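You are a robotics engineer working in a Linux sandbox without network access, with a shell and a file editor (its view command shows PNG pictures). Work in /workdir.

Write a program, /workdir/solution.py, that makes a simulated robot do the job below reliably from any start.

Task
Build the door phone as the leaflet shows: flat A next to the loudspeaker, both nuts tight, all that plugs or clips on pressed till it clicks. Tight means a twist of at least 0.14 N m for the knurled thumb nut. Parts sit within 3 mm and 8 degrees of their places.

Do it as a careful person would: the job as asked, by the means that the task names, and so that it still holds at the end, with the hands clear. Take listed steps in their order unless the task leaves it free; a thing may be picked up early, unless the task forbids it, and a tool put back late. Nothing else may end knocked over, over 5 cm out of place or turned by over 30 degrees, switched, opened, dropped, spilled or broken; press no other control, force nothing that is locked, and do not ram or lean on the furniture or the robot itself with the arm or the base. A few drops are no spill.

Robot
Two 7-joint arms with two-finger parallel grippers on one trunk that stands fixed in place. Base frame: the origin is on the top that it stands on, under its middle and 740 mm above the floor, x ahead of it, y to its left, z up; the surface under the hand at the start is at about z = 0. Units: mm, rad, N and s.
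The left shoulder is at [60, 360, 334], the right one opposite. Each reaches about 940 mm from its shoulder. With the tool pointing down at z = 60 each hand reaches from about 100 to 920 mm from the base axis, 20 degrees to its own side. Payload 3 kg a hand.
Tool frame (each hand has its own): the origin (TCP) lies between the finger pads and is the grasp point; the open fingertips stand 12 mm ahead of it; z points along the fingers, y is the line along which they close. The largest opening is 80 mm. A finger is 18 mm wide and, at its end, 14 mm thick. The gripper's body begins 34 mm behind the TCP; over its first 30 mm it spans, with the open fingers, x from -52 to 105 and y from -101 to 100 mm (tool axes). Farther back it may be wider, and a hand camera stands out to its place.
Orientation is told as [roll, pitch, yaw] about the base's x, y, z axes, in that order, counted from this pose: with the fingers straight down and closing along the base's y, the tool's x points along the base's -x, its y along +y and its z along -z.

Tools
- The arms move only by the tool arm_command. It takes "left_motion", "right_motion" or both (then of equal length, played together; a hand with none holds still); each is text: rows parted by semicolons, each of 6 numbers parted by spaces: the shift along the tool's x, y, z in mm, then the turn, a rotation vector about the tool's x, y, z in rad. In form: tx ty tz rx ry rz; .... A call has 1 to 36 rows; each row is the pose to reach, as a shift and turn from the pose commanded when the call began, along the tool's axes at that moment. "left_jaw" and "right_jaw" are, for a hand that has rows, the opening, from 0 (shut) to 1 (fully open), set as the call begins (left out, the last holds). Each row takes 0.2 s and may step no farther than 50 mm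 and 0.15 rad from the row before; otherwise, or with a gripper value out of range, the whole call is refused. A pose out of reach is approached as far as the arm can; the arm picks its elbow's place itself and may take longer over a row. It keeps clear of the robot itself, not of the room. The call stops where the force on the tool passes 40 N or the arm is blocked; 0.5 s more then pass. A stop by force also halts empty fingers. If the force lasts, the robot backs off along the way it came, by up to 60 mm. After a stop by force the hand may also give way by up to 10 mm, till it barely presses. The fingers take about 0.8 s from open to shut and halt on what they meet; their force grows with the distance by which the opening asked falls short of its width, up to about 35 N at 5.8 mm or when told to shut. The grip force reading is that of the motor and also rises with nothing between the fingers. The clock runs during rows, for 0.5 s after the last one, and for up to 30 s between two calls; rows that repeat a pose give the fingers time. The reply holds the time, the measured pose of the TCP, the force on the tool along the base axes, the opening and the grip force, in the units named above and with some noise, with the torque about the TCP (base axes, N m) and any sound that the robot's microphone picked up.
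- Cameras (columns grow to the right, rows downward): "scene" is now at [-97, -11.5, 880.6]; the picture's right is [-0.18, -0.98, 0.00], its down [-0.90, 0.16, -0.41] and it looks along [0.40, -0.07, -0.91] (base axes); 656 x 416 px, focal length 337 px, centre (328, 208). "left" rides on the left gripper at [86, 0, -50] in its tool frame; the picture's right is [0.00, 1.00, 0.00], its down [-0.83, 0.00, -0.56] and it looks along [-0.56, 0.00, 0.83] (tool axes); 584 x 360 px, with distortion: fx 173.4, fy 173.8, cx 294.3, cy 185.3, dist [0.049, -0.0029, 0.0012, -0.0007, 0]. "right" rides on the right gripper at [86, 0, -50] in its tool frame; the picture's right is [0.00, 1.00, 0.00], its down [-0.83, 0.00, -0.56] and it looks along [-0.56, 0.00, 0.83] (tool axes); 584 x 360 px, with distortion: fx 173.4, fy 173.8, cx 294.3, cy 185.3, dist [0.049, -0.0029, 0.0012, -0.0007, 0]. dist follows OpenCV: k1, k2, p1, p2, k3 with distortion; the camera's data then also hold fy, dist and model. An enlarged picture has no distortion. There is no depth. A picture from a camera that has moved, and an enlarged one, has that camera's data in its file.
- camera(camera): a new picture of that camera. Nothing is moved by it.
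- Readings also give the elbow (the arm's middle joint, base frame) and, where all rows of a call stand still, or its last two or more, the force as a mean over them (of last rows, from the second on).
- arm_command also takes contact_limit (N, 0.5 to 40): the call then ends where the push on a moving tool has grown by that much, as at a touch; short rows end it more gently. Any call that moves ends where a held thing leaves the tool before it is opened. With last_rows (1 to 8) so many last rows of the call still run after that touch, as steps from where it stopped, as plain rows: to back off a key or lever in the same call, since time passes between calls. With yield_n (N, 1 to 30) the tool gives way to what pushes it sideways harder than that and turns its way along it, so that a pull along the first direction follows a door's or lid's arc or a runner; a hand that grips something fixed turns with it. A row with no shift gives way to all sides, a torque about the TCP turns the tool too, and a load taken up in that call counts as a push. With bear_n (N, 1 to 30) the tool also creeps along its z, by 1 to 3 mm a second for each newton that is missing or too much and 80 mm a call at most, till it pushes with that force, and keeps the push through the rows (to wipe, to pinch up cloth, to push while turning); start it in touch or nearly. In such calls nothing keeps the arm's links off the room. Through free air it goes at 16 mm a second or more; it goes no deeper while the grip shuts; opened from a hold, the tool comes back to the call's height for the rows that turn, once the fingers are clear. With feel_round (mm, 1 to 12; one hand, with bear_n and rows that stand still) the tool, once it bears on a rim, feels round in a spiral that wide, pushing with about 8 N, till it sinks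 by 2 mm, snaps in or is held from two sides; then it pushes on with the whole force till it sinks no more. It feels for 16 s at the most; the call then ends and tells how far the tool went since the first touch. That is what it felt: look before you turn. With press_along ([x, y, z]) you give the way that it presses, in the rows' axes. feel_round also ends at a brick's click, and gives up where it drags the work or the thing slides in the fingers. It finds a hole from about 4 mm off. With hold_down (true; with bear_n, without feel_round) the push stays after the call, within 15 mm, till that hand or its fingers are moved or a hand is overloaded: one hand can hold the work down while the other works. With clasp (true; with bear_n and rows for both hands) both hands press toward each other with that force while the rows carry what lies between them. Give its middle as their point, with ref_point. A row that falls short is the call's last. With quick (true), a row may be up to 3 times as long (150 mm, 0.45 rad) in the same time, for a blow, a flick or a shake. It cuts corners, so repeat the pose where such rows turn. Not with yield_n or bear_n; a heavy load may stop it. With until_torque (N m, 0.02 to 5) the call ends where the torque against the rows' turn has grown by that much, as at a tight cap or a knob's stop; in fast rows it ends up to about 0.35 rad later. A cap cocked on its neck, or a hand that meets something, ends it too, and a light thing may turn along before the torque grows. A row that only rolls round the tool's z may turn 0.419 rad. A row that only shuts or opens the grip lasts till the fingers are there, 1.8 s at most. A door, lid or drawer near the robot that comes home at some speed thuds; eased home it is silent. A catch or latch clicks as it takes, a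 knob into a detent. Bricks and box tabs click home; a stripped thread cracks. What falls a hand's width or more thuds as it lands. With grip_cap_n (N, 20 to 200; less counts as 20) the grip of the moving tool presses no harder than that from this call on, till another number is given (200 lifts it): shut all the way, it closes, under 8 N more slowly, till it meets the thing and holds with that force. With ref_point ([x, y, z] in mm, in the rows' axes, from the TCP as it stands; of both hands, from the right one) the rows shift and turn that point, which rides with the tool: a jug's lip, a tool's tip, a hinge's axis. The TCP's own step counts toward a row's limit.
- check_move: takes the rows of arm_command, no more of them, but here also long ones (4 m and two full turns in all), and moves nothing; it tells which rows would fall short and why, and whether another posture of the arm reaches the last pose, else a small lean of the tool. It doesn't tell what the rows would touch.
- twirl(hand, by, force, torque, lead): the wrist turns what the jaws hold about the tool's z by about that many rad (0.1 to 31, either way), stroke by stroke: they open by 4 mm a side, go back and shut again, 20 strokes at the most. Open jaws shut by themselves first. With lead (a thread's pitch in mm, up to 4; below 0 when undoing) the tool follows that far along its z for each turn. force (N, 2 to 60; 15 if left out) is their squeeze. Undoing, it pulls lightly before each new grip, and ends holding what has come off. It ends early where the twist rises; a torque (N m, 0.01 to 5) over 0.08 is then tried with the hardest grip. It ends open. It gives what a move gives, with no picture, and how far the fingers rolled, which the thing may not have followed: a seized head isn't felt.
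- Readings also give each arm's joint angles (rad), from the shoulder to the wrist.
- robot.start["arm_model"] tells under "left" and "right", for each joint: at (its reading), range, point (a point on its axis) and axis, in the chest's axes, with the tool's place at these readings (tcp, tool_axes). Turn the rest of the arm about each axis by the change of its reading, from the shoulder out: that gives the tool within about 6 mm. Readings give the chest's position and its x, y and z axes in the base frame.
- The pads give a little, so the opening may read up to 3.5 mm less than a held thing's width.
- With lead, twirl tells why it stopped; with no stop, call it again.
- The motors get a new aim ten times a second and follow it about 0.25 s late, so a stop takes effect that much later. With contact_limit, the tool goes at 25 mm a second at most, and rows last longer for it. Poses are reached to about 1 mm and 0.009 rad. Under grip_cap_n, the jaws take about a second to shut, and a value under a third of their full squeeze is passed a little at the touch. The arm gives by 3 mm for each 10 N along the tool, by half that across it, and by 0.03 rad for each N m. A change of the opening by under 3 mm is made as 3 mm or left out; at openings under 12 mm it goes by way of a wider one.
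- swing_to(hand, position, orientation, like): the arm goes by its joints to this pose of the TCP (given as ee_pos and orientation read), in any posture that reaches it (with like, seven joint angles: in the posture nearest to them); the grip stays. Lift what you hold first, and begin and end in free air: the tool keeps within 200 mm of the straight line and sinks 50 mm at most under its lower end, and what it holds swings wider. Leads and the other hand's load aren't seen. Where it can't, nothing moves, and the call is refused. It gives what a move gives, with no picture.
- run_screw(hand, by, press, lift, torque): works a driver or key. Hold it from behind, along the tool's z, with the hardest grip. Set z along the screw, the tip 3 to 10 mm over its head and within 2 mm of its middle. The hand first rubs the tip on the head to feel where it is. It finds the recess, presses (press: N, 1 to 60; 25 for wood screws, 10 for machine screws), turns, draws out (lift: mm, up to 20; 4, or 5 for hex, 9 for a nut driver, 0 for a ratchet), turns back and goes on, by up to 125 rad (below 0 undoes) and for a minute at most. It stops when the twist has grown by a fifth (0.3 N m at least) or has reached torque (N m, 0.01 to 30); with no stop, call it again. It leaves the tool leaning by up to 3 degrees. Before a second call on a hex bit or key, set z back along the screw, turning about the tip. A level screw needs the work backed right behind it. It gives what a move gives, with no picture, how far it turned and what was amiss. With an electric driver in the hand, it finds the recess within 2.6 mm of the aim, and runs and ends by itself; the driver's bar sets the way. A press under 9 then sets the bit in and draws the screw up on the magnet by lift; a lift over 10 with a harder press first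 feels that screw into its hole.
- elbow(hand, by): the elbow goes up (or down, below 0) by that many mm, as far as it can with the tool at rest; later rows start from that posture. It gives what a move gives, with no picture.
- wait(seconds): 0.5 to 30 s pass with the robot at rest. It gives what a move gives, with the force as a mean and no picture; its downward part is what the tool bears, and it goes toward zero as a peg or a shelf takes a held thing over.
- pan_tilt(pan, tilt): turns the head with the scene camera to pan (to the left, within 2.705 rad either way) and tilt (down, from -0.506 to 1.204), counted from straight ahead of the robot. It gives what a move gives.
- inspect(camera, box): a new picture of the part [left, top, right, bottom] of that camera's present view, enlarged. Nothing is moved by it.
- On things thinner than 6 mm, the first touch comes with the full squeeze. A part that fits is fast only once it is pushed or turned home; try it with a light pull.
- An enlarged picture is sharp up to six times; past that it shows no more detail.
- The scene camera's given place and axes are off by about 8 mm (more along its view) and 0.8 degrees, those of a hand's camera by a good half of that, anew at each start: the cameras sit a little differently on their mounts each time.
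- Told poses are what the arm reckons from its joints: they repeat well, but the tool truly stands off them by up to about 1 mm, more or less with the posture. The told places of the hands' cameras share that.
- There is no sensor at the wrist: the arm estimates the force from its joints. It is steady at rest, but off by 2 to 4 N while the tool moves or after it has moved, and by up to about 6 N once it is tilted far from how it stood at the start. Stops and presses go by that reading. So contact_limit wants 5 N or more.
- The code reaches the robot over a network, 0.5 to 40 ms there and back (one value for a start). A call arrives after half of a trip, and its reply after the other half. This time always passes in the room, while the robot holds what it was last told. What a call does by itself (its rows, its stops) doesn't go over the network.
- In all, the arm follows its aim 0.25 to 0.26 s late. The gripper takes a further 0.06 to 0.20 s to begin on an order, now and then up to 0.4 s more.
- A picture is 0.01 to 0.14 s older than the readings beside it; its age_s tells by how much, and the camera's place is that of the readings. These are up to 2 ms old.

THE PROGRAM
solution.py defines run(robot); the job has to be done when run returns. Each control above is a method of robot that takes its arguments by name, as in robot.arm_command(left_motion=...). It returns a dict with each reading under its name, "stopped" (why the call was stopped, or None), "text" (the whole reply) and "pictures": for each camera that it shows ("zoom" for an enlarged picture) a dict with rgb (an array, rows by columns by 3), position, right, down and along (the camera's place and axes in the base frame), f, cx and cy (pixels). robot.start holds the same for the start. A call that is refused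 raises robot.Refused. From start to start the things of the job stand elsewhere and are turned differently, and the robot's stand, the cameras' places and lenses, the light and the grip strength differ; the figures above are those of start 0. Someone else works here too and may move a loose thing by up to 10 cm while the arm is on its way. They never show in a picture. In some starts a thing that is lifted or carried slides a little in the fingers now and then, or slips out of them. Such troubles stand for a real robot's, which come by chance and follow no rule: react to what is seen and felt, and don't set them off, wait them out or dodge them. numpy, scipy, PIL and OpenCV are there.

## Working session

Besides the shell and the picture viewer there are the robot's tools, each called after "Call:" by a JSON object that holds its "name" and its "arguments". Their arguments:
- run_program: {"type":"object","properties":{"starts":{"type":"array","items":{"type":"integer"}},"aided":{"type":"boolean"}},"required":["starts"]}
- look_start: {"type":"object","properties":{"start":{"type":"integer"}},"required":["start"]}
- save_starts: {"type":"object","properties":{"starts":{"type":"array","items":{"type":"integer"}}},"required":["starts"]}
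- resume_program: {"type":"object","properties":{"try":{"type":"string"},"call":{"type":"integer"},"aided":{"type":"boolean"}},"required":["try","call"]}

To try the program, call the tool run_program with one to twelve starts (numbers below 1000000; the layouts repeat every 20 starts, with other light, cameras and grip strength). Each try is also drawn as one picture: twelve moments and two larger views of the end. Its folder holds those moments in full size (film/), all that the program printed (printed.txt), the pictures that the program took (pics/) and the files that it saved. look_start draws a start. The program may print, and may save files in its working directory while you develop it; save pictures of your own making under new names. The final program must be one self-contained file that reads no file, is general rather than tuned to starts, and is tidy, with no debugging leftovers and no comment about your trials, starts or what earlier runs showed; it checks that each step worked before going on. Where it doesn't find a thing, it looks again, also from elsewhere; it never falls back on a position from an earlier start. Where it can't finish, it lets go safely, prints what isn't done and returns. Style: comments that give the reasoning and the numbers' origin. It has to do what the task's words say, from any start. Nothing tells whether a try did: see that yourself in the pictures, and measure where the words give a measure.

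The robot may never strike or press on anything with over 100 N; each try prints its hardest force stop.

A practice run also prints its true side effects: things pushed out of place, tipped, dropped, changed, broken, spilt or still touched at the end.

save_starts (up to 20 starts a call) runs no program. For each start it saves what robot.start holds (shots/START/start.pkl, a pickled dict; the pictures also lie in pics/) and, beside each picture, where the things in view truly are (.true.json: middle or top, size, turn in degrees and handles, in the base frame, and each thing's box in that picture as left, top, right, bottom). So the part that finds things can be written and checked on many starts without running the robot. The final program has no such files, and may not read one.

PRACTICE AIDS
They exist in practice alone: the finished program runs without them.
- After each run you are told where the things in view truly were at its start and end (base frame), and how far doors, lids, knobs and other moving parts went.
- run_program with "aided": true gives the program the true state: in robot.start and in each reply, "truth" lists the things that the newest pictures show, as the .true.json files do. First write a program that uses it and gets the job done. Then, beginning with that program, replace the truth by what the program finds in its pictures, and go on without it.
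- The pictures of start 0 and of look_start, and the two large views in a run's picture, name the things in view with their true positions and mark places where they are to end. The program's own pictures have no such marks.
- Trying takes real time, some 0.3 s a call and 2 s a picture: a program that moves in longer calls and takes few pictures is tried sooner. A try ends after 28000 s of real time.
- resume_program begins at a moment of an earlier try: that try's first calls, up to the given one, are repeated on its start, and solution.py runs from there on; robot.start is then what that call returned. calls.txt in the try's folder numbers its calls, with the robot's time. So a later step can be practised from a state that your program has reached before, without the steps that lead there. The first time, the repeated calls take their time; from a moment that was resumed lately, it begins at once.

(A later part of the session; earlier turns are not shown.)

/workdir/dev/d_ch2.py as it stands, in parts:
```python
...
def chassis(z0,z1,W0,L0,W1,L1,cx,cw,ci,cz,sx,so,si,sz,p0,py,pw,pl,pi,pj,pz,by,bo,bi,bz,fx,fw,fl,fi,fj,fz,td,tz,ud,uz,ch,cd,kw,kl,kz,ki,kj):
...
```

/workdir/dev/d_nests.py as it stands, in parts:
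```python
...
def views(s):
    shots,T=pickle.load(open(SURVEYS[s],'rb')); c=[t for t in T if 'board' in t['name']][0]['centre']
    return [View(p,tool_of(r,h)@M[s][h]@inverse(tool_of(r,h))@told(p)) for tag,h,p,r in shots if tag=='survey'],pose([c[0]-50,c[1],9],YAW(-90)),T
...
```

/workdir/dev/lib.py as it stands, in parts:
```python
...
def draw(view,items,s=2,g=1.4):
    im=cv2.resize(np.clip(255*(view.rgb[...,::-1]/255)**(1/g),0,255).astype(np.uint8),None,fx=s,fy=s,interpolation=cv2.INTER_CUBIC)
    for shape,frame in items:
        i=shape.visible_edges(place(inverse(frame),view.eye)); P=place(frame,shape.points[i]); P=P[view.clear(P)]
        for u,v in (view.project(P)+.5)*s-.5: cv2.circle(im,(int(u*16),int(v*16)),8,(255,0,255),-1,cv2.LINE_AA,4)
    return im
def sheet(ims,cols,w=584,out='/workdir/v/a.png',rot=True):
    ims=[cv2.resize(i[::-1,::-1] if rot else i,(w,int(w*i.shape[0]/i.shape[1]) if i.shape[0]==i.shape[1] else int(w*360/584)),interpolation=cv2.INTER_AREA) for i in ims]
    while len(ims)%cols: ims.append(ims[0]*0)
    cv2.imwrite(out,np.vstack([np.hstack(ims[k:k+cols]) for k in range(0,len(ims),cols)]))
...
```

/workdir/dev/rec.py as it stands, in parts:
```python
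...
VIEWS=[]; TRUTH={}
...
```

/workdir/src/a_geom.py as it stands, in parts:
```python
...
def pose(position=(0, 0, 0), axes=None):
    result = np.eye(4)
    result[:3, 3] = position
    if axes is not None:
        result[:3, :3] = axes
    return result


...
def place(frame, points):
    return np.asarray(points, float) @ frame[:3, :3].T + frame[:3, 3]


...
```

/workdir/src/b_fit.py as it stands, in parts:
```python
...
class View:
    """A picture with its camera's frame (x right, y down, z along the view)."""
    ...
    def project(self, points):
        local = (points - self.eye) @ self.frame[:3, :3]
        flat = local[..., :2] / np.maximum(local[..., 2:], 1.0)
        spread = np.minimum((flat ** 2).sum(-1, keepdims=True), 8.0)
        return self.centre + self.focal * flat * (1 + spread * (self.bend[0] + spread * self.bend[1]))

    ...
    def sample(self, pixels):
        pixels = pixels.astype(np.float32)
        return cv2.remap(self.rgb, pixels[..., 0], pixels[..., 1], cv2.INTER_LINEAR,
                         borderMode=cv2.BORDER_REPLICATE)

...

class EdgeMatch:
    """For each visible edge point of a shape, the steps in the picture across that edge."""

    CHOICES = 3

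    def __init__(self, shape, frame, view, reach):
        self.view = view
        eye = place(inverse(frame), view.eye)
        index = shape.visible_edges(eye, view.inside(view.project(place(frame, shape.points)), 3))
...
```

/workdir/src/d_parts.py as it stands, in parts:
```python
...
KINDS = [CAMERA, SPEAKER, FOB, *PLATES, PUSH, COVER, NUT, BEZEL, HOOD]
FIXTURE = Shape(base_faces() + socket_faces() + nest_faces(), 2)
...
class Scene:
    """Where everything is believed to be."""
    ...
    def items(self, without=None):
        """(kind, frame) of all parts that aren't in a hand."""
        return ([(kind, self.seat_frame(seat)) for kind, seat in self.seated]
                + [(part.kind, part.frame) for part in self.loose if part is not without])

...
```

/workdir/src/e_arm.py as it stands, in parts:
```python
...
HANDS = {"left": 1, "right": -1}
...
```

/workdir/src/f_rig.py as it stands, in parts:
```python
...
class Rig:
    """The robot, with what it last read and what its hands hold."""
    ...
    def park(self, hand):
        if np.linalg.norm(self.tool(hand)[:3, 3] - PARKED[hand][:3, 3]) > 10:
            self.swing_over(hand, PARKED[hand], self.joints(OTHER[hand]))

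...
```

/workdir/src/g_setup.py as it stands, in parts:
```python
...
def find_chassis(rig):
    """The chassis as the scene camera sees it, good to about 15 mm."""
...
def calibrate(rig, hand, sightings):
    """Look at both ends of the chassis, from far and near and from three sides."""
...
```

```bash
cd /workdir && cat src/g_setup.py src/h_find.py; cat dev/lib.py dev/rec.py dev/x_data.py dev/prep.py dev/t_find.py dev/layouts.py dev/build.py dev/mont.py
```

```text
# ---------------------------------------------------------------------------
# Finding the chassis and calibrating the hands' cameras on it
# ---------------------------------------------------------------------------


def yawed(frame, angle):
    return pose(frame[:3, 3], turn(EZ * angle) @ frame[:3, :3])


def track(shape, frame, view, reach, height=0.5):
    """Find a level thing again within so many mm to the side and in height: (frame, score, information)."""
    lifts = np.arange(-(height // 2.5), height // 2.5 + 1) * 2.5
    turns = np.arange(-(reach // 3), reach // 3 + 1) * 0.007
    frames = [shifted(yawed(frame, angle), lift * EZ) for angle in turns for lift in lifts]
    slack = leeway(frame, np.eye(3), [3, 3, height], [0.003 * height, 0.003 * height, 0.02])
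    fits = [fit_edges(shape, start, [view], slack, (2.5, 1.2, 0.7))
            for _, start in best_placings(shape, view, frames, grid_shifts(reach, 0.8), 3)]
    return max(fits, key=lambda fit: fit[1])


def find_chassis(rig):
    """The chassis as the scene camera sees it, good to about 15 mm."""
    facing_robot = pose(axes=turn(-EZ * np.pi / 2))
    for pan in (None, 0.0, 0.4, -0.4):
        if pan is not None:
            rig.call("pan_tilt", pan=pan, tilt=1.1)
            rig.lenses["scene"] = rig.call("camera", camera="scene")["pictures"]["scene"]
        view = rig.view("scene", np.array([380.0, 0, 0]), 300)
        found = []
        for x, y in itertools.product(np.arange(200, 481, 70), np.arange(-210, 211, 70)):
            frames = [shifted(yawed(facing_robot, angle), [x, y, BOARD_TOP]) for angle in np.arange(-0.3, 0.31, 0.03)]
            found += best_placings(FIXTURE, view, frames, grid_shifts(36, 2), 1, cell=1.0)
        score, frame = max(found, key=lambda item: item[0])
        print("chassis", score, frame[:3, 3], sorted(round(float(f[0]), 2) for f in found)[-5:])
        if score > 0.4:
            return frame, view
    raise Trouble("the chassis isn't in sight")


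def aimed(rig, hand, point, distance, axes, angle):
    """The tool's pose that puts the point so far from its camera, at that angle to the fingers."""
    sight = np.array([-np.sin(angle), 0, np.cos(angle)])
    return pose(point - axes @ (rig.camera_mount(hand)[:3, 3] + distance * sight), axes)


def solve_mounts(rig, sightings):
    """Camera mounts and the chassis' place that best explain all sightings."""
    first = rig.scene.chassis
    first = pose([*first[:2, 3], BOARD_TOP], frame_along(EZ, first[:3, 1]))

    def unpacked(x):
        mounts = {hand: nudged(rig.told_mounts[hand], step) @ inverse(rig.told_mounts[hand])
                  for hand, step in zip(HANDS, (x[:6], x[6:12]))}
        return mounts, nudged(first, x[12:])

    # A mount is off by about 4 mm and 0.5 degrees; the chassis lies level on the board.
    spread = np.r_[np.tile([4, 4, 4, 0.008, 0.008, 0.008], 2), 30, 30, 0.3, 0.001, 0.001, 0.1]

    def misfit(x):
        corrections, chassis = unpacked(x)
        return np.concatenate([x / spread] + [weight @ step_between(seen, inverse(tool @ corrections[hand]) @ chassis)
                                              for hand, tool, seen, weight in sightings])

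    solution = least_squares(misfit, np.zeros(18), x_scale=spread, loss="soft_l1", f_scale=2)
    rig.corrections, rig.scene.chassis = unpacked(solution.x)
    return solution


def calibrate(rig, hand, sightings):
    """Look at both ends of the chassis, from far and near and from three sides."""
    scene, good = rig.scene, 0
    room = Blocks(scene.blocks())
    # (distance, angle of sight, turn of the hand, end of the chassis)
    looks = ((300, 0.45, 0, 0), (190, 0.6, 1, 1), (190, 0.6, 0, -1), (280, 0.45, -1, 1), (190, 0.6, -1, -1))
    for distance, angle, side, end in looks:
        options = []
        for along, lean, extra in itertools.product((70, 30, -20), (0, 0.25), (0, 0.35, -0.35)):
            point = place(scene.chassis, [along * end, 0, 16])
            yaw = side * HANDS[hand] * np.pi / 2 + extra
            tool = aimed(rig, hand, point, distance, turn(EZ * yaw) @ turn(EY * lean) @ DOWN, angle)
            cost = rig.posture(hand, tool, room)[0] + (70 - along) / 50 + lean + abs(extra)
            options.append((cost, point, tool))
        cost, point, tool = min(options, key=lambda option: option[0])
        if cost == np.inf:
            continue
        rig.travel(hand, tool)
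        view = rig.view(hand, point, 0.3 * distance)
        frame, score, information = track(assembly(scene.seated), scene.chassis, view, 12 if good else 36, 3 if good else 8)
        print("cal", hand, round(score, 2), step_between(scene.chassis, frame).round(3))
        if score > 0.45:
            # The arm itself stands off its told pose by about 0.4 mm and 0.002 rad.
            doubt = np.linalg.inv(information + 1e-3 * np.eye(6)) + np.diag([0.4] * 3 + [0.002] * 3) ** 2
            tool = rig.tool(hand)
            sightings.append((hand, tool, inverse(tool @ rig.corrections[hand]) @ frame,
                              np.linalg.cholesky(np.linalg.inv(doubt)).T))
            solution = solve_mounts(rig, sightings)
            good += 1
    print("mount", solution.cost, solution.x.round(3), scene.chassis[:3, 3])
    if good < 3:
        raise Trouble(f"the {hand} camera couldn't be calibrated on the chassis")


def survey_views(rig, hand, offset=(0, 0)):
    """Four pictures from above that cover this hand's half of the board and the table round it."""
    middle = place(rig.scene.chassis, [-235 * HANDS[hand], 23, -BOARD_TOP])
    axes = turn(EY * 0.35) @ DOWN
    rig.travel(hand, pose(middle + [*offset, 400] - axes @ rig.camera_mount(hand)[:3, 3], axes))
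    return [rig.view(hand, middle + [dx, dy, 0], 108) for dx in (-85, 85) for dy in (-95, 95)]


# ---------------------------------------------------------------------------
# Finding the parts
# ---------------------------------------------------------------------------


def grounded(kind, axes):
    """The frame of a part with these axes that stands on z = 0 with its middle over the origin."""
    return pose(np.r_[-axes[:2] @ kind.shape.middle, -(kind.shape.corners @ axes[2]).min()], axes)


@functools.lru_cache(maxsize=None)
def attitudes(kind, leaning):
    """The ways in which a part can lie on a level top, or lean on something."""
    ups = np.array(kind.rests)
    if leaning and kind.symmetry == 0:
        ups = about(1, np.linspace(0, np.pi, 13)) @ EZ
    elif leaning:
        ups = spread_directions(130)
        ups = ups[(ups[:, 1] >= 0) | (kind.symmetry == 1)]
    # Steps in yaw move the part's rim by about 5 mm.
    turns = 24 if leaning else max(36, int(kind.shape.radius * 1.2))
    frames = []
    for up in ups:
        count = turns if abs(up[2]) < 0.99 else turns // kind.symmetry if kind.symmetry else 1
        frames += [grounded(kind, turn(EZ * 2 * np.pi * k / turns) @ shortest_turn(up, EZ)) for k in range(count)]
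    return np.array(frames)


def lowest(kind, frame):
    return place(frame, kind.shape.corners)[:, 2].min()


def judged(kind, frame, views, slack):
    """The part fitted to the pictures from that first guess, scored by its edges and its paints."""
    frame, found, _ = fit_edges(kind.shape, frame, views, slack, (2.0, 1.2, 0.7))
    painted = stencil_scores(kind.shape, views[0], frame[None], grid_shifts(1, 0.5), 0.65).max()
    return Part(kind, frame, (found + painted) / 2, views)


def settled(scene, kind, frame, views):
    """The part fitted freely, or, if that does about as well, as lying flat on the board or the table."""
    free = judged(kind, frame, views, leeway(frame, np.eye(3), [4, 4, 4], [0.15] * 3))
    axes, options = free.frame[:3, :3], []
    rests = [*kind.rests] + [rest * [-1, -1, 1] for rest in kind.rests if kind.symmetry == 2]
    if kind.symmetry == 0:
        rests = [rest if rest[2] else unit(axes[2] * [1, 1, 0]) for rest in rests]
    up = max(rests, key=lambda rest: rest @ axes[2])
    if angle_between(up, axes[2]) < 0.3:
        flat = grounded(kind, shortest_turn(axes @ up, EZ) @ axes)
        around = free.middle + grid_shifts(12, 12)
        for level in {scene.level(point) for point in around}:
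            # The part slides along the line of sight to that level, so its picture stays the same.
            sight = free.middle - views[0].eye
            height = level + place(flat, kind.shape.middle)[2]
            middle = free.middle + sight * (height - free.middle[2]) / sight[2]
            start = shifted(flat, [*middle[:2], level])
            options.append(judged(kind, start, views, leeway(start, np.eye(3), [3, 3, 0.1], [0.001, 0.001, 0.1])))
    return max(options + [free], key=lambda part: part.score - 0.04 * (part is free))


def showing(views, point, margin):
    """The views that show the point well inside their border, the most central first."""
    def room(view):
        pixel = view.project(point)
        return np.min([pixel, view.size - pixel]) / view.scale(point)
    return sorted((view for view in views if room(view) > margin), key=room, reverse=True)


def paint_area(view, paint, point, radius):
    """Square millimetres of that paint near the point that nothing known explains."""
    maps, shrink = view.cues(point, 0.65)
    scale = view.scale(point) * shrink
    (left, top), reach = (view.project(point) * shrink).astype(int) + MARGIN, int(radius * scale)
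    patch = maps[EDGE_WAYS + PAINT_NUMBER[paint], max(top - reach, 0):top + reach, max(left - reach, 0):left + reach]
    return cv2.erode(np.uint8(patch > 0.6), np.ones((3, 3))).sum() / scale ** 2


def sightings_of(scene, kind, views, spots, pitch, leaning):
    """The likeliest places of that kind of part round these spots, each fitted."""
    radius, guesses = kind.shape.radius, []
    step = 2.5 if leaning or radius > 40 else 1.5
    for spot in spots:
        middle = spot + 12 * EZ
        for view in showing(views, middle, -pitch / 2)[:1]:
            if paint_area(view, kind.paint, middle, pitch / 2 + (0 if leaning else 0.6 * radius)) > 8:
                frames = attitudes(kind, leaning) + pose(spot) - np.eye(4)
                shifts = grid_shifts(pitch / 2 + 1, step)
                guesses += best_placings(kind.shape, view, frames, shifts, 3, cell=step / 2.3)
    parts, tried = [], []
    for score, frame in sorted(guesses, key=lambda guess: -guess[0]):
        middle = place(frame, kind.shape.middle)
        repeats = sum(np.linalg.norm(middle - other) < 12 for other in tried)
        seen_in = showing(views, middle, 0)[:2]
        if score > 0.28 and seen_in and repeats < 3 and len(tried) < 3 * (len(kind.seats) + 2):
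            tried.append(middle)
            parts.append(settled(scene, kind, frame, seen_in))
    return parts


def overlap(one, other):
    """Do two parts claim the same space?"""
    def inside(part, host):
        points = place(part.frame, part.kind.shape.points[::5])
        gaps = Blocks(placed_blocks(host.frame, host.kind.blocks)).gaps(np.c_[points, np.zeros(len(points))])
        return (gaps.min(1) < 1).mean()
    return max(inside(one, other), inside(other, one)) > 0.15


def search(scene, views, wanted, centre, reach, known=()):
    """Look for parts of the wanted kinds, within reach (x, y) of a place, apart from the known ones."""
    pitch = 36
    spots = centre + grid_shifts(max(reach), pitch)
    spots = [np.r_[spot[:2], scene.level(spot)] for spot in spots if (np.abs(spot - centre)[:2] <= reach).all()]
    fixed = [(FIXTURE, scene.chassis), (LEAFLET, scene.leaflet)]
    fixed += [(kind.shape, scene.seat_frame(seat)) for kind, seat in scene.seated]
    found, wanted, doubtful = [], list(wanted), []
    for leaning in (False, True):
        for view in views:
            view.explain(fixed + view.screens + [(part.kind.shape, part.frame) for part in [*known, *found]])
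        for kind in dict.fromkeys(wanted):
            doubtful += sightings_of(scene, kind, views, spots, pitch, leaning)
        # A poor match of a part lying flat may be a good one of that part leaning.
        for part in sorted(doubtful, key=lambda part: -part.score):
            if (part.score > (0.42 if leaning else 0.6) and part.kind in wanted
                    and not any(overlap(part, other) for other in [*known, *found])):
                found.append(part)
                wanted.remove(part.kind)
    search.doubtful = doubtful
    return found
import sys,pickle,glob,time; sys.path.insert(0,'/workdir/dev')
import build
exec(build.source(),globals())
def told(p):
    U,_,V=np.linalg.svd(np.c_[p['right'],p['down'],p['along']]); return pose(p['position'],U@V)
def tool_of(r,h): return pose(r[h+'_ee_pos'],Rotation.from_euler('xyz',r[h+'_orientation']).as_matrix()@DOWN)
def draw(view,items,s=2,g=1.4):
    im=cv2.resize(np.clip(255*(view.rgb[...,::-1]/255)**(1/g),0,255).astype(np.uint8),None,fx=s,fy=s,interpolation=cv2.INTER_CUBIC)
    for shape,frame in items:
        i=shape.visible_edges(place(inverse(frame),view.eye)); P=place(frame,shape.points[i]); P=P[view.clear(P)]
        for u,v in (view.project(P)+.5)*s-.5: cv2.circle(im,(int(u*16),int(v*16)),8,(255,0,255),-1,cv2.LINE_AA,4)
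    return im
def sheet(ims,cols,w=584,out='/workdir/v/a.png',rot=True):
    ims=[cv2.resize(i[::-1,::-1] if rot else i,(w,int(w*i.shape[0]/i.shape[1]) if i.shape[0]==i.shape[1] else int(w*360/584)),interpolation=cv2.INTER_AREA) for i in ims]
    while len(ims)%cols: ims.append(ims[0]*0)
    cv2.imwrite(out,np.vstack([np.hstack(ims[k:k+cols]) for k in range(0,len(ims),cols)]))
YAW=lambda d: turn(EZ*np.radians(d))
SURVEYS={int(f.split('start')[1].split('/')[0]):f for f in glob.glob('/workdir/runs/00[78]_start*/survey.pkl')}
np.set_printoptions(precision=2,suppress=True,linewidth=170)
import pickle
VIEWS=[]; TRUTH={}
_view=Rig.view; _call=Rig.call
def _v(self,camera,point,half):
    v=_view(self,camera,point,half)
    VIEWS.append(dict(camera=camera,point=point,half=half,picture=self.last_picture,frame=v.frame,truth=self.last_truth,reading={k:x for k,x in self.reading.items() if k not in('pictures','text','truth')},corr=dict(self.corrections),tag=getattr(self,'tag','')))
    return v
def _c(self,name,**a):
    r=_call(self,name,**a)
    if name=='inspect': self.last_picture=r['pictures']['zoom']; self.last_truth=r.get('truth')
    return r
Rig.view=_v; Rig.call=_c
np.set_printoptions(precision=3,suppress=True,linewidth=170)
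def run(robot):
    scene=Scene(); rig=Rig(robot,scene)
    try:
        for h in HANDS: rig.park(h)
        rig.tag='scene'; scene.chassis,view=find_chassis(rig)
        rig.view('scene',place(scene.chassis,[0,260,130]),190)
        scene.leaflet=scene.chassis@pose([0,196,-9]); S=[]
        for h in HANDS:
            rig.tag='cal'; calibrate(rig,h,S)
            rig.tag='survey'; survey_views(rig,h)
            rig.tag='leaflet'; rig.view(h,place(scene.chassis,[0,260,130]),260)
    finally:
        pickle.dump(dict(views=VIEWS,chassis=scene.chassis,corr=rig.corrections),open('data.pkl','wb'))
    print(rig.reading['time_s'])
# calibrated survey sets from the old runs
from lib import *
class R: pass
st=pickle.load(open('/workdir/shots/0/start.pkl','rb')); TM={h:inverse(tool_of(st,h))@told(st['pictures'][h]) for h in HANDS}
for s in map(int,sys.argv[1:]):
    shots,T=pickle.load(open(SURVEYS[s],'rb')); c=[t for t in T if 'board' in t['name']][0]['centre']; L=[t for t in T if 'leaflet' in t['name']][0]
    rig=R(); rig.scene=Scene(); F0=rig.scene.chassis=pose([c[0]-50,c[1],9],YAW(-90)); rig.told_mounts=TM; rig.corrections={h:np.eye(4) for h in HANDS}; S=[]
    for tag,h,p,r in shots:
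        if tag=='cal':
            Tl=tool_of(r,h); F,sc,info=track(assembly(()),F0,View(p,told(p)),12,8)
            doubt=np.linalg.inv(info+1e-3*np.eye(6))+np.diag([0.4]*3+[0.002]*3)**2
            if sc>.5: S.append((h,Tl,inverse(Tl)@F,np.linalg.cholesky(np.linalg.inv(doubt)).T))
    r=solve_mounts(rig,S); print(s,len(S),'%.1f'%r.cost,step_between(F0,rig.scene.chassis)*[1,1,1,1e3,1e3,1e3])
    V=[(p,tool_of(r,h)@rig.corrections[h]@inverse(tool_of(r,h))@told(p)) for tag,h,p,r in shots if tag=='survey']
    pickle.dump(dict(views=V,chassis=rig.scene.chassis,leaflet=pose([L['centre'][0]-100,L['centre'][1],0],YAW(L['yaw'])),truth=T),open(f'/workdir/dev/set{s}.pkl','wb'))
from lib import *
def truth_name(k): return {'name plate A':'red','name plate B':'yellow','name plate C':'teal'}.get(k.name,k.name)
for s in sys.argv[1:]:
    D=pickle.load(open(f'/workdir/dev/set{s}.pkl','rb')); sc=Scene(); sc.chassis,sc.leaflet=D['chassis'],D['leaflet']; T=D['truth']; t0=time.time()
    V=[View(*v) for v in D['views']]; wanted=[k for k in KINDS for _ in k.seats]
    F=search(sc,V,wanted,place(sc.chassis,[0,23,0]),(200,510)); o=[]
    def err(p):
        c=[t for t in T if truth_name(p.kind) in t['name']]
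        t=min(c,key=lambda t:np.linalg.norm(p.middle-t['centre'])); return np.linalg.norm(p.middle-t['centre']),t
    for k in KINDS:
        for p in F:
            if p.kind is k:
                d,t=err(p); tilt=np.degrees(np.arccos(np.clip(p.frame[2,2],-1,1)))
                o.append('%s %.2f'%(k.name.split()[-1][:4],p.score)+('(d%.0f)'%d if d>2.5 else '')+('(t%d/%d)'%(tilt,t['tilt']) if abs(tilt-t['tilt'])>4 else ''))
        if sum(p.kind is k for p in F)<len(k.seats): o.append('MISSING-'+k.name.split()[-1]+str([round(float(p.score),2) for p in search.doubtful if p.kind is k and err(p)[0]<12][-3:]))
    false=sorted([(round(float(p.score),2),p.kind.name.split()[-1]) for p in search.doubtful if err(p)[0]>15],reverse=True)[:3]
    print(s,'%.0fs'%(time.time()-t0),' '.join(o),'| false',false,flush=True)
    pickle.dump([(KINDS.index(p.kind),p.frame) for p in F],open(f'/workdir/dev/found{s}.pkl','wb'))
import json,glob,pickle,numpy as np
def things(s):
    out=[]
    srcs=[json.load(open(f))['things'] for f in sorted(glob.glob(f'/workdir/shots/{s}/pics/*.true.json'))]
    for f in glob.glob(f'/workdir/runs/00[78]_start{s}/survey.pkl'): srcs.append(pickle.load(open(f,'rb'))[1])
    for T in srcs:
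        for t in T:
            if not any(u['name']==t['name'] and np.linalg.norm(np.subtract(u['centre'],t['centre']))<3 for u in out): out.append(t)
    return out
SHORT={'loudspeaker':'spk','red':'R','yellow':'Y','teal':'T','cover':'cov','camera':'cam','fob':'fob','push':'p','nut':'n','bezel':'bz','hood':'hood','leaflet':'leaf','board':'B'}
if __name__=='__main__':
    for s in range(20):
        T=things(s); o=[]
        for k,v in SHORT.items():
            for t in T:
                if k in t['name']:
                    c=t['centre']; o.append('%s(%d,%d%s)'%(v,c[0],c[1],(' t%d'%t['tilt'] if t['tilt'] and v!='p' or (v=='p' and t['tilt']!=90) else '')+(' y%d'%t['yaw'] if v in('cov','leaf') and t['yaw']!=-90 else '')))
        print(s,' '.join(o))
import glob,sys
def source(skip=()):
    return ''.join(open(f).read() for f in sorted(glob.glob('/workdir/src/[a-z]*.py')) if not any(s in f for s in skip))
if __name__=='__main__':
    open('/workdir/solution.py','w').write(source()+''.join('\n\n'+open(f).read() for f in sys.argv[1:]))
import sys,glob,cv2,numpy as np
def mont(files,cols,out,rot=False,w=584,gain=1.0,label=True):
    ims=[]
    for f in files:
        im=cv2.imread(f) if isinstance(f,str) else f
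        if rot: im=im[::-1,::-1].copy()
        im=cv2.resize(im,(w,int(w*360/584)),interpolation=cv2.INTER_AREA if w<im.shape[1] else cv2.INTER_CUBIC)
        if gain!=1: im=(255*(im/255.)**(1/gain)).astype(np.uint8)
        if isinstance(f,str) and label: cv2.putText(im,f.split('/')[-1][:-4],(3,12),0,0.45,(0,255,255),1)
        ims.append(im)
    while len(ims)%cols: ims.append(np.zeros_like(ims[0]))
    cv2.imwrite(out,np.vstack([np.hstack(ims[i:i+cols]) for i in range(0,len(ims),cols)]))
if __name__=='__main__':
    import argparse
    p=argparse.ArgumentParser(); p.add_argument('run'); p.add_argument('ids'); p.add_argument('-c',type=int,default=3); p.add_argument('-r',action='store_true'); p.add_argument('-w',type=int,default=584); p.add_argument('-g',type=float,default=1); p.add_argument('-o',default='v/a.png')
    a=p.parse_args(); d=glob.glob(f'runs/{int(a.run):03d}_*')[0]; ids=[]
    for t in a.ids.split(','):
        ids+=list(range(int(t.split('-')[0]),int(t.split('-')[-1])+1))
    fs=[f for i in ids for f in sorted(glob.glob(f'{d}/pics/{i:03d}_*.png'))]
    mont(fs,a.c,a.o,a.r,a.w,a.g)
```

View /workdir/start0/pics/000_scene.png

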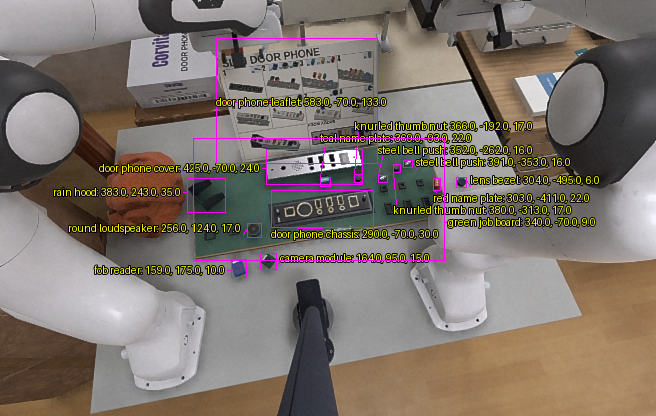

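```bash
cd /workdir && git add -A >/dev/null 2>&1; cat .gitignore; git commit -qm "wip" 2>&1 | tail -1; python3 dev/layouts.py; python3 -c "
import pickle
D=pickle.load(open('dev/set16.pkl','rb'))
for t in D['truth']: print({k:v for k,v in t.items() if k not in('box',)})
print(len(D['views']))
"
```

```text
runs/
shots/
pics/
v/
start0/
__pycache__/
*.pkl
bash: line 177: git: command not found
0 spk(256,124) R(303,-411) Y(243,-424) T(369,-93) cov(425,-70) cam(164,95) fob(159,175) p(352,-262) p(391,-353) p(171,-490) n(366,-192) n(380,-313) bz(304,-495) hood(383,243) leaf(583,-70) B(340,-70)
1 spk(320,270) R(336,-202) Y(427,-336) T(455,-83) cov(475,80) cam(222,193) fob(213,269) p(324,-128) p(361,-328) p(381,-242) n(414,-4) n(435,-180) bz(334,-279) hood(524,363 t10) leaf(633,80) B(390,80)
2 spk(298,78) R(358,-526) Y(312,-467) T(255,-310) cov(408,-88 y-97) cam(213,101) fob(212,-46) p(268,-339) p(372,-405) p(227,-472) n(419,-282) n(353,-360) bz(255,-536) hood(357,200) leaf(583,-120) B(340,-120)
3 spk(362,66) R(301,-347) Y(251,-409) T(329,-240) cov(425,-70) cam(179,161) fob(192,107 t35) p(367,-128) p(353,-346) p(316,-416) n(435,-240) n(392,-344) bz(360,-478) hood(435,206) leaf(583,-70) B(340,-70)
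4 spk(395,110) R(336,-355) Y(423,-475) T(491,-241) cov(475,-70) cam(340,217 t2) fob(257,51) p(404,-245) p(314,-424) p(433,-419) n(414,-185) n(418,-314) bz(292,-474) hood(439,208) leaf(633,-57) B(390,-70)
5 spk(320,170) R(340,-406 t90) Y(288,-358) T(392,-200) cov(475,-20) cam(213,31) fob(244,116 t25) p(413,-60) p(383,-431) p(302,-284) n(404,-154) n(414,-270) bz(289,-431) hood(451,255) leaf(633,-20) B(390,-20)
6 spk(312,256) R(408,-333) Y(423,-298) T(412,-44) cov(475,80) cam(239,341 t25) fob(212,181) p(402,142) p(277,-334) p(292,-247) n(464,-100) n(449,-173) bz(333,-241) hood(438,386) leaf(633,80) B(390,80)
7 spk(320,270) R(374,-309 t90) Y(331,-301) T(305,-110) cov(475,80) cam(212,284) fob(216,111) p(478,-85) p(319,-194) p(439,-180) n(440,-93) n(405,-160) bz(438,-323) hood(468,312) leaf(633,80) B(390,80)
8 spk(320,120) R(354,-328) Y(310,-460 t90) T(411,-189) cov(475,-70) cam(215,194) fob(258,121) p(423,-51) p(318,-486) p(416,-383) n(390,-255) n(413,-327) bz(383,-490) hood(415,166) leaf(637,41 y-91) B(390,-70)
9 spk(301,261) R(278,-255) Y(423,-231) T(305,-110) cov(475,80) cam(320,330) fob(223,274) p(408,31) p(395,-147) p(393,-195) n(402,-96) n(348,-178) bz(260,-331) hood(407,367) leaf(633,80) B(390,80)
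10 spk(383,211) R(355,-286 t5) Y(278,-318) T(311,-136 t2) cov(475,30) cam(241,101 t45) fob(212,203) p(396,14) p(405,-380) p(257,-368) n(457,-147) n(435,-230) bz(422,-293) hood(487,348) leaf(633,30) B(390,30)
11 spk(361,276) Y(361,-319) T(352,-138) cov(475,80) cam(357,335) fob(241,234 t11) p(406,41) n(430,-84) n(425,-176) bz(258,-302) hood(456,332) leaf(638,62 y-89) B(390,80)
12 spk(375,261) R(406,-329) Y(398,-187) T(305,-110) cov(475,80) cam(242,201 t27) fob(212,296) p(415,22) p(435,-234) p(284,-60) n(402,-116) n(435,-180) bz(428,-286 t32) hood(465,327) leaf(638,61) B(390,80)
13 spk(281,231) R(293,-355 t90) Y(319,-194 t3) T(440,-152) cov(420,64 y-92) cam(194,256 t33) fob(270,345) p(399,-133) p(284,-298) p(351,-252) n(357,-130) n(386,-221) bz(360,-385) hood(357,350) leaf(583,30) B(340,30)
14 spk(320,220) R(375,-248 t2) Y(289,-369) T(341,-148) cov(475,30) cam(322,377 t2) fob(212,227) p(401,-143) p(336,-225) p(341,-367) n(461,-188) n(435,-230) bz(449,-373) hood(398,264) leaf(637,9 y-91) B(390,30)
15 spk(270,220) R(387,-358) Y(322,-325) T(255,-160) cov(425,30) cam(184,175) fob(299,350 t3) p(309,-197) p(278,-200) n(356,-135) n(377,-213) bz(390,-318) hood(428,313) leaf(586,31) B(340,30)
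16 spk(299,61) R(292,-364 t3) Y(250,-498 t90) T(408,-338) cov(375,-120) cam(159,-100) fob(255,211) p(306,-292) p(257,-443) p(195,-539) n(335,-320) n(335,-380) bz(340,-515) hood(285,136) leaf(533,-120) B(290,-120)
17 spk(329,285) R(302,-255) Y(289,-189 t3) T(372,-133 t2) cov(450,80 y-91) cam(221,177) fob(238,278 t41) p(502,4) p(400,-193) p(366,-291) n(446,-109) n(435,-180) bz(250,-342) hood(505,353) leaf(633,80) B(390,80)
18 spk(352,231) R(401,-247) Y(400,-377) T(401,-49) cov(475,30) cam(360,360) fob(246,269 t33) p(464,-140) n(402,-146) n(452,-221) bz(440,-376) hood(436,336) leaf(639,44) B(390,30)
19 spk(320,270) R(276,-221 t5) Y(397,-171) T(411,-86) cov(475,80) cam(216,113) fob(267,274) p(411,109) p(332,-252) p(411,-318) n(401,-30) n(435,-180) bz(400,-223) hood(390,381) leaf(633,80) B(390,80)
{'name': 'round loudspeaker', 'centre': [299.0, 61.0, 17.0], 'size': [36.0, 36.0, 16.0], 'yaw': -171.0, 'tilt': 0, 'foot_top_z': [9.0, 25.0]}
{'name': 'red name plate', 'centre': [292.0, -364.0, 22.0], 'size': [14.0, 26.0, 25.0], 'yaw': -92.0, 'tilt': 3, 'foot_top_z': [9.0, 35.0]}
{'name': 'yellow name plate', 'centre': [250.0, -498.0, 7.0], 'size': [14.0, 26.0, 25.0], 'yaw': 31.0, 'tilt': 90, 'foot_top_z': [0.0, 14.0]}
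{'name': 'teal name plate', 'centre': [408.0, -338.0, 22.0], 'size': [14.0, 26.0, 25.0], 'yaw': -151.0, 'tilt': 0, 'foot_top_z': [9.0, 34.0]}
{'name': 'door phone cover', 'centre': [375.0, -120.0, 24.0], 'size': [276.0, 58.0, 30.0], 'yaw': -90.0, 'tilt': 0, 'foot_top_z': [9.0, 39.0]}
{'name': 'camera module', 'centre': [159.0, -100.0, 24.0], 'size': [30.0, 30.0, 29.0], 'yaw': -129.0, 'tilt': 0, 'foot_top_z': [9.0, 38.0]}
{'name': 'fob reader', 'centre': [255.0, 211.0, 19.0], 'size': [28.0, 40.0, 19.0], 'yaw': -156.0, 'tilt': 0, 'foot_top_z': [9.0, 28.0]}
{'name': 'steel bell push', 'centre': [306.0, -292.0, 15.0], 'size': [13.0, 13.0, 26.0], 'yaw': -168.0, 'tilt': 90, 'foot_top_z': [7.0, 23.0]}
{'name': 'steel bell push', 'centre': [257.0, -443.0, 15.0], 'size': [13.0, 13.0, 26.0], 'yaw': -129.0, 'tilt': 90, 'foot_top_z': [7.0, 23.0]}
{'name': 'knurled thumb nut', 'centre': [335.0, -320.0, 17.0], 'size': [20.0, 20.0, 15.0], 'yaw': -90.0, 'tilt': 0, 'foot_top_z': [9.0, 24.0]}
{'name': 'knurled thumb nut', 'centre': [335.0, -380.0, 17.0], 'size': [20.0, 20.0, 15.0], 'yaw': -90.0, 'tilt': 0, 'foot_top_z': [9.0, 24.0]}
{'name': 'lens bezel', 'centre': [340.0, -515.0, 6.0], 'size': [26.0, 26.0, 12.0], 'yaw': -138.0, 'tilt': 0, 'foot_top_z': [0.0, 12.0]}
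{'name': 'rain hood', 'centre': [285.0, 136.0, 35.0], 'size': [65.0, 65.0, 52.0], 'yaw': -94.0, 'tilt': 0, 'foot_top_z': [9.0, 61.0]}
{'name': 'door phone leaflet', 'centre': [533.0, -120.0, 133.0], 'size': [420.0, 193.0, 265.0], 'yaw': -90.0, 'tilt': 0, 'foot_top_z': [0.0, 265.0]}
{'name': 'green job board', 'centre': [290.0, -120.0, 9.0], 'size': [720.0, 270.0, 17.0], 'yaw': -90.0, 'tilt': 0, 'foot_top_z': [0.0, 17.0]}
{'name': 'door phone chassis', 'centre': [240.0, -120.0, 30.0], 'size': [284.0, 66.0, 42.0], 'yaw': -90.0, 'tilt': 0, 'foot_top_z': [9.0, 51.0]}
{'name': 'orange t-shirt', 'centre': [361.0, 369.0, 46.0], 'corners': [[266.0, 449.0, 5.0], [243.0, 323.0, 10.0], [447.0, 282.0, 67.0], [464.0, 464.0, 15.0]], 'top_z': 141.0, 'own_corners': [[405.0, 468.0, 2.0], [385.0, 435.0, 1.0], [321.0, 465.0, 30.0], [336.0, 466.0, 4.0]], 'lies_open': 0.12, 'neck': [339.0, 310.0, 78.0]}
{'name': 'steel bell push', 'centre': [195.0, -539.0, 7.0], 'size': [13.0, 13.0, 26.0], 'yaw': -13.0, 'tilt': 90, 'foot_top_z': [0.0, 13.0]}
8
```

```bash
cd /workdir && cat > dev/show_set.py <<'E'
from lib import *
s=sys.argv[1]
D=pickle.load(open(f'/workdir/dev/set{s}.pkl','rb')); V=[View(*v) for v in D['views']]
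F=[(KINDS[k].shape,f) for k,f in pickle.load(open(f'/workdir/dev/found{s}.pkl','rb'))] if len(sys.argv)>2 else []
sheet([draw(v,F,2,1.3) for v in V],2,700,rot=True)
E
cd dev && python3 show_set.py 16 1
```

```text
(no output)
```

View /workdir/v/a.png

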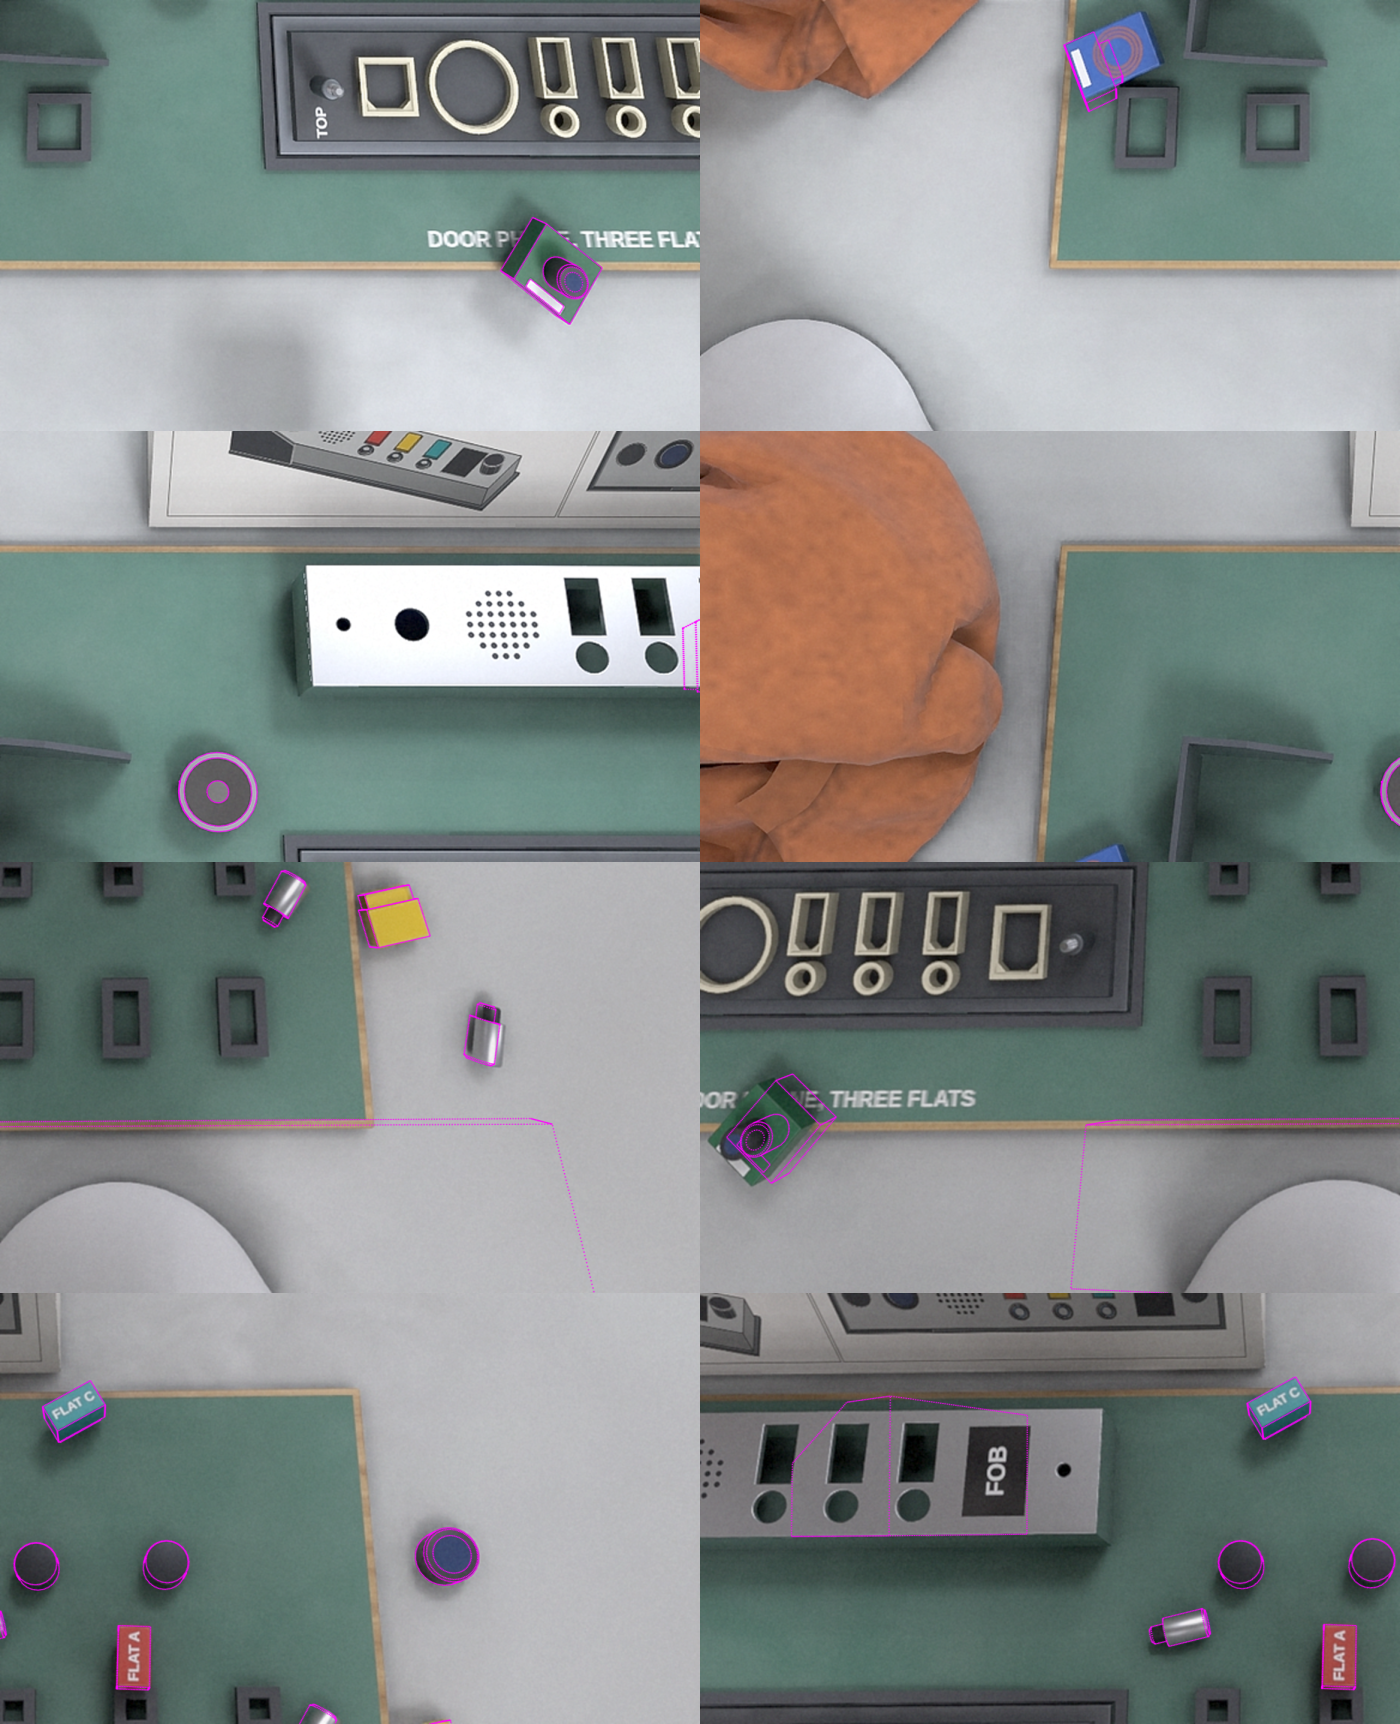

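```bash
cd /workdir && cat > dev/snap.sh <<'E'
#!/bin/bash
# snapshot of the sources (no git here)
mkdir -p /workdir/snaps; d=/workdir/snaps/$(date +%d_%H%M)_$1; mkdir -p $d; cp /workdir/src/*.py $d; echo $d
E
chmod +x dev/snap.sh; dev/snap.sh before_mosaic; rm -f .gitignore
python3 - <<'E'
import re
p='/workdir/src/b_fit.py'; s=open(p).read()
s=s.replace('''class EdgeMatch:''','''def mosaic(views, centre, reach, scale=1.7):
    """Pictures from one standpoint, joined into one that looks straight down on centre +- reach (x, y)."""
    eye, size = views[0].eye, np.round(2 * scale * np.array(reach)).astype(int)
    corner = centre[:2] + np.array(reach) * [-1, 1]
    column, row = np.meshgrid(*(np.arange(count) + 0.5 for count in size))
    ground = np.stack([corner[0] + column / scale, corner[1] - row / scale, 0 * row], -1)
    total, weights = 0, 0
    for view in views:
        pixels = view.project(ground)
        # Each picture fades out toward its border, so that no seam shows; sharper ones count more.
        room = np.minimum(pixels, view.size - 1 - pixels).min(-1, keepdims=True)
        weight = np.exp(np.clip(room, -150, 25) / 4) * view.focal[0] ** 6
        total, weights = total + weight * view.sample(pixels), weights + weight
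    cx, cy = scale * (eye[:2] - corner) * [1, -1]
    joined = View({"rgb": total / weights, "f": scale * eye[2], "cx": cx, "cy": cy}, pose(eye, np.diag([1.0, -1, -1])))
    joined.screens = views[0].screens
    return joined


class EdgeMatch:''')
open(p,'w').write(s)
E
cat > dev/x_data.py <<'E'
def run(robot):
    scene=Scene(); rig=Rig(robot,scene)
    try:
        for h in HANDS: rig.park(h)
        rig.tag='scene'; scene.chassis,view=find_chassis(rig)
        scene.leaflet=scene.chassis@pose([0,196,-9]); S=[]
        for h in HANDS:
            rig.tag='cal'; calibrate(rig,h,S)
            rig.tag='survey'; survey_view(rig,h)
    finally:
        pickle.dump(dict(views=VIEWS,chassis=scene.chassis,corr=rig.corrections),open('data.pkl','wb'))
    print(rig.reading['time_s'])
E
python3 - <<'E'
import pickle,sys
sys.path.insert(0,'/workdir/dev')
from lib import *
D=pickle.load(open('/workdir/runs/022_start16/data.pkl','rb'))
print([(v['tag'],v['camera']) for v in D['views']])
ims=[]
for h in HANDS:
    V=[View(v['picture'],v['frame']) for v in D['views'] if v['tag'] in('survey','leaflet') and v['camera']==h]
    t=time.time(); m=mosaic(V,place(D['chassis'],[-190*HANDS[h],23,-9]),(230,370)); print(time.time()-t,m.size,m.eye)
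    ims.append(np.rot90(draw(m,[(FIXTURE,D['chassis'])],1,1.3)))
cv2.imwrite('/workdir/v/a.png',np.vstack(ims))
E
```

```text
/workdir/snaps/01_2031_before_mosaic
[('scene', 'scene'), ('scene', 'scene'), ('cal', 'left'), ('cal', 'left'), ('cal', 'left'), ('cal', 'left'), ('cal', 'left'), ('survey', 'left'), ('survey', 'left'), ('survey', 'left'), ('survey', 'left'), ('leaflet', 'left'), ('cal', 'right'), ('cal', 'right'), ('cal', 'right'), ('cal', 'right'), ('cal', 'right'), ('survey', 'right'), ('survey', 'right'), ('survey', 'right'), ('survey', 'right'), ('leaflet', 'right')]
0.700934648513794 [ 782 1258] [262.48 114.45 399.59]
0.5688700675964355 [ 782 1258] [ 263.6  -356.17  400.1 ]
```

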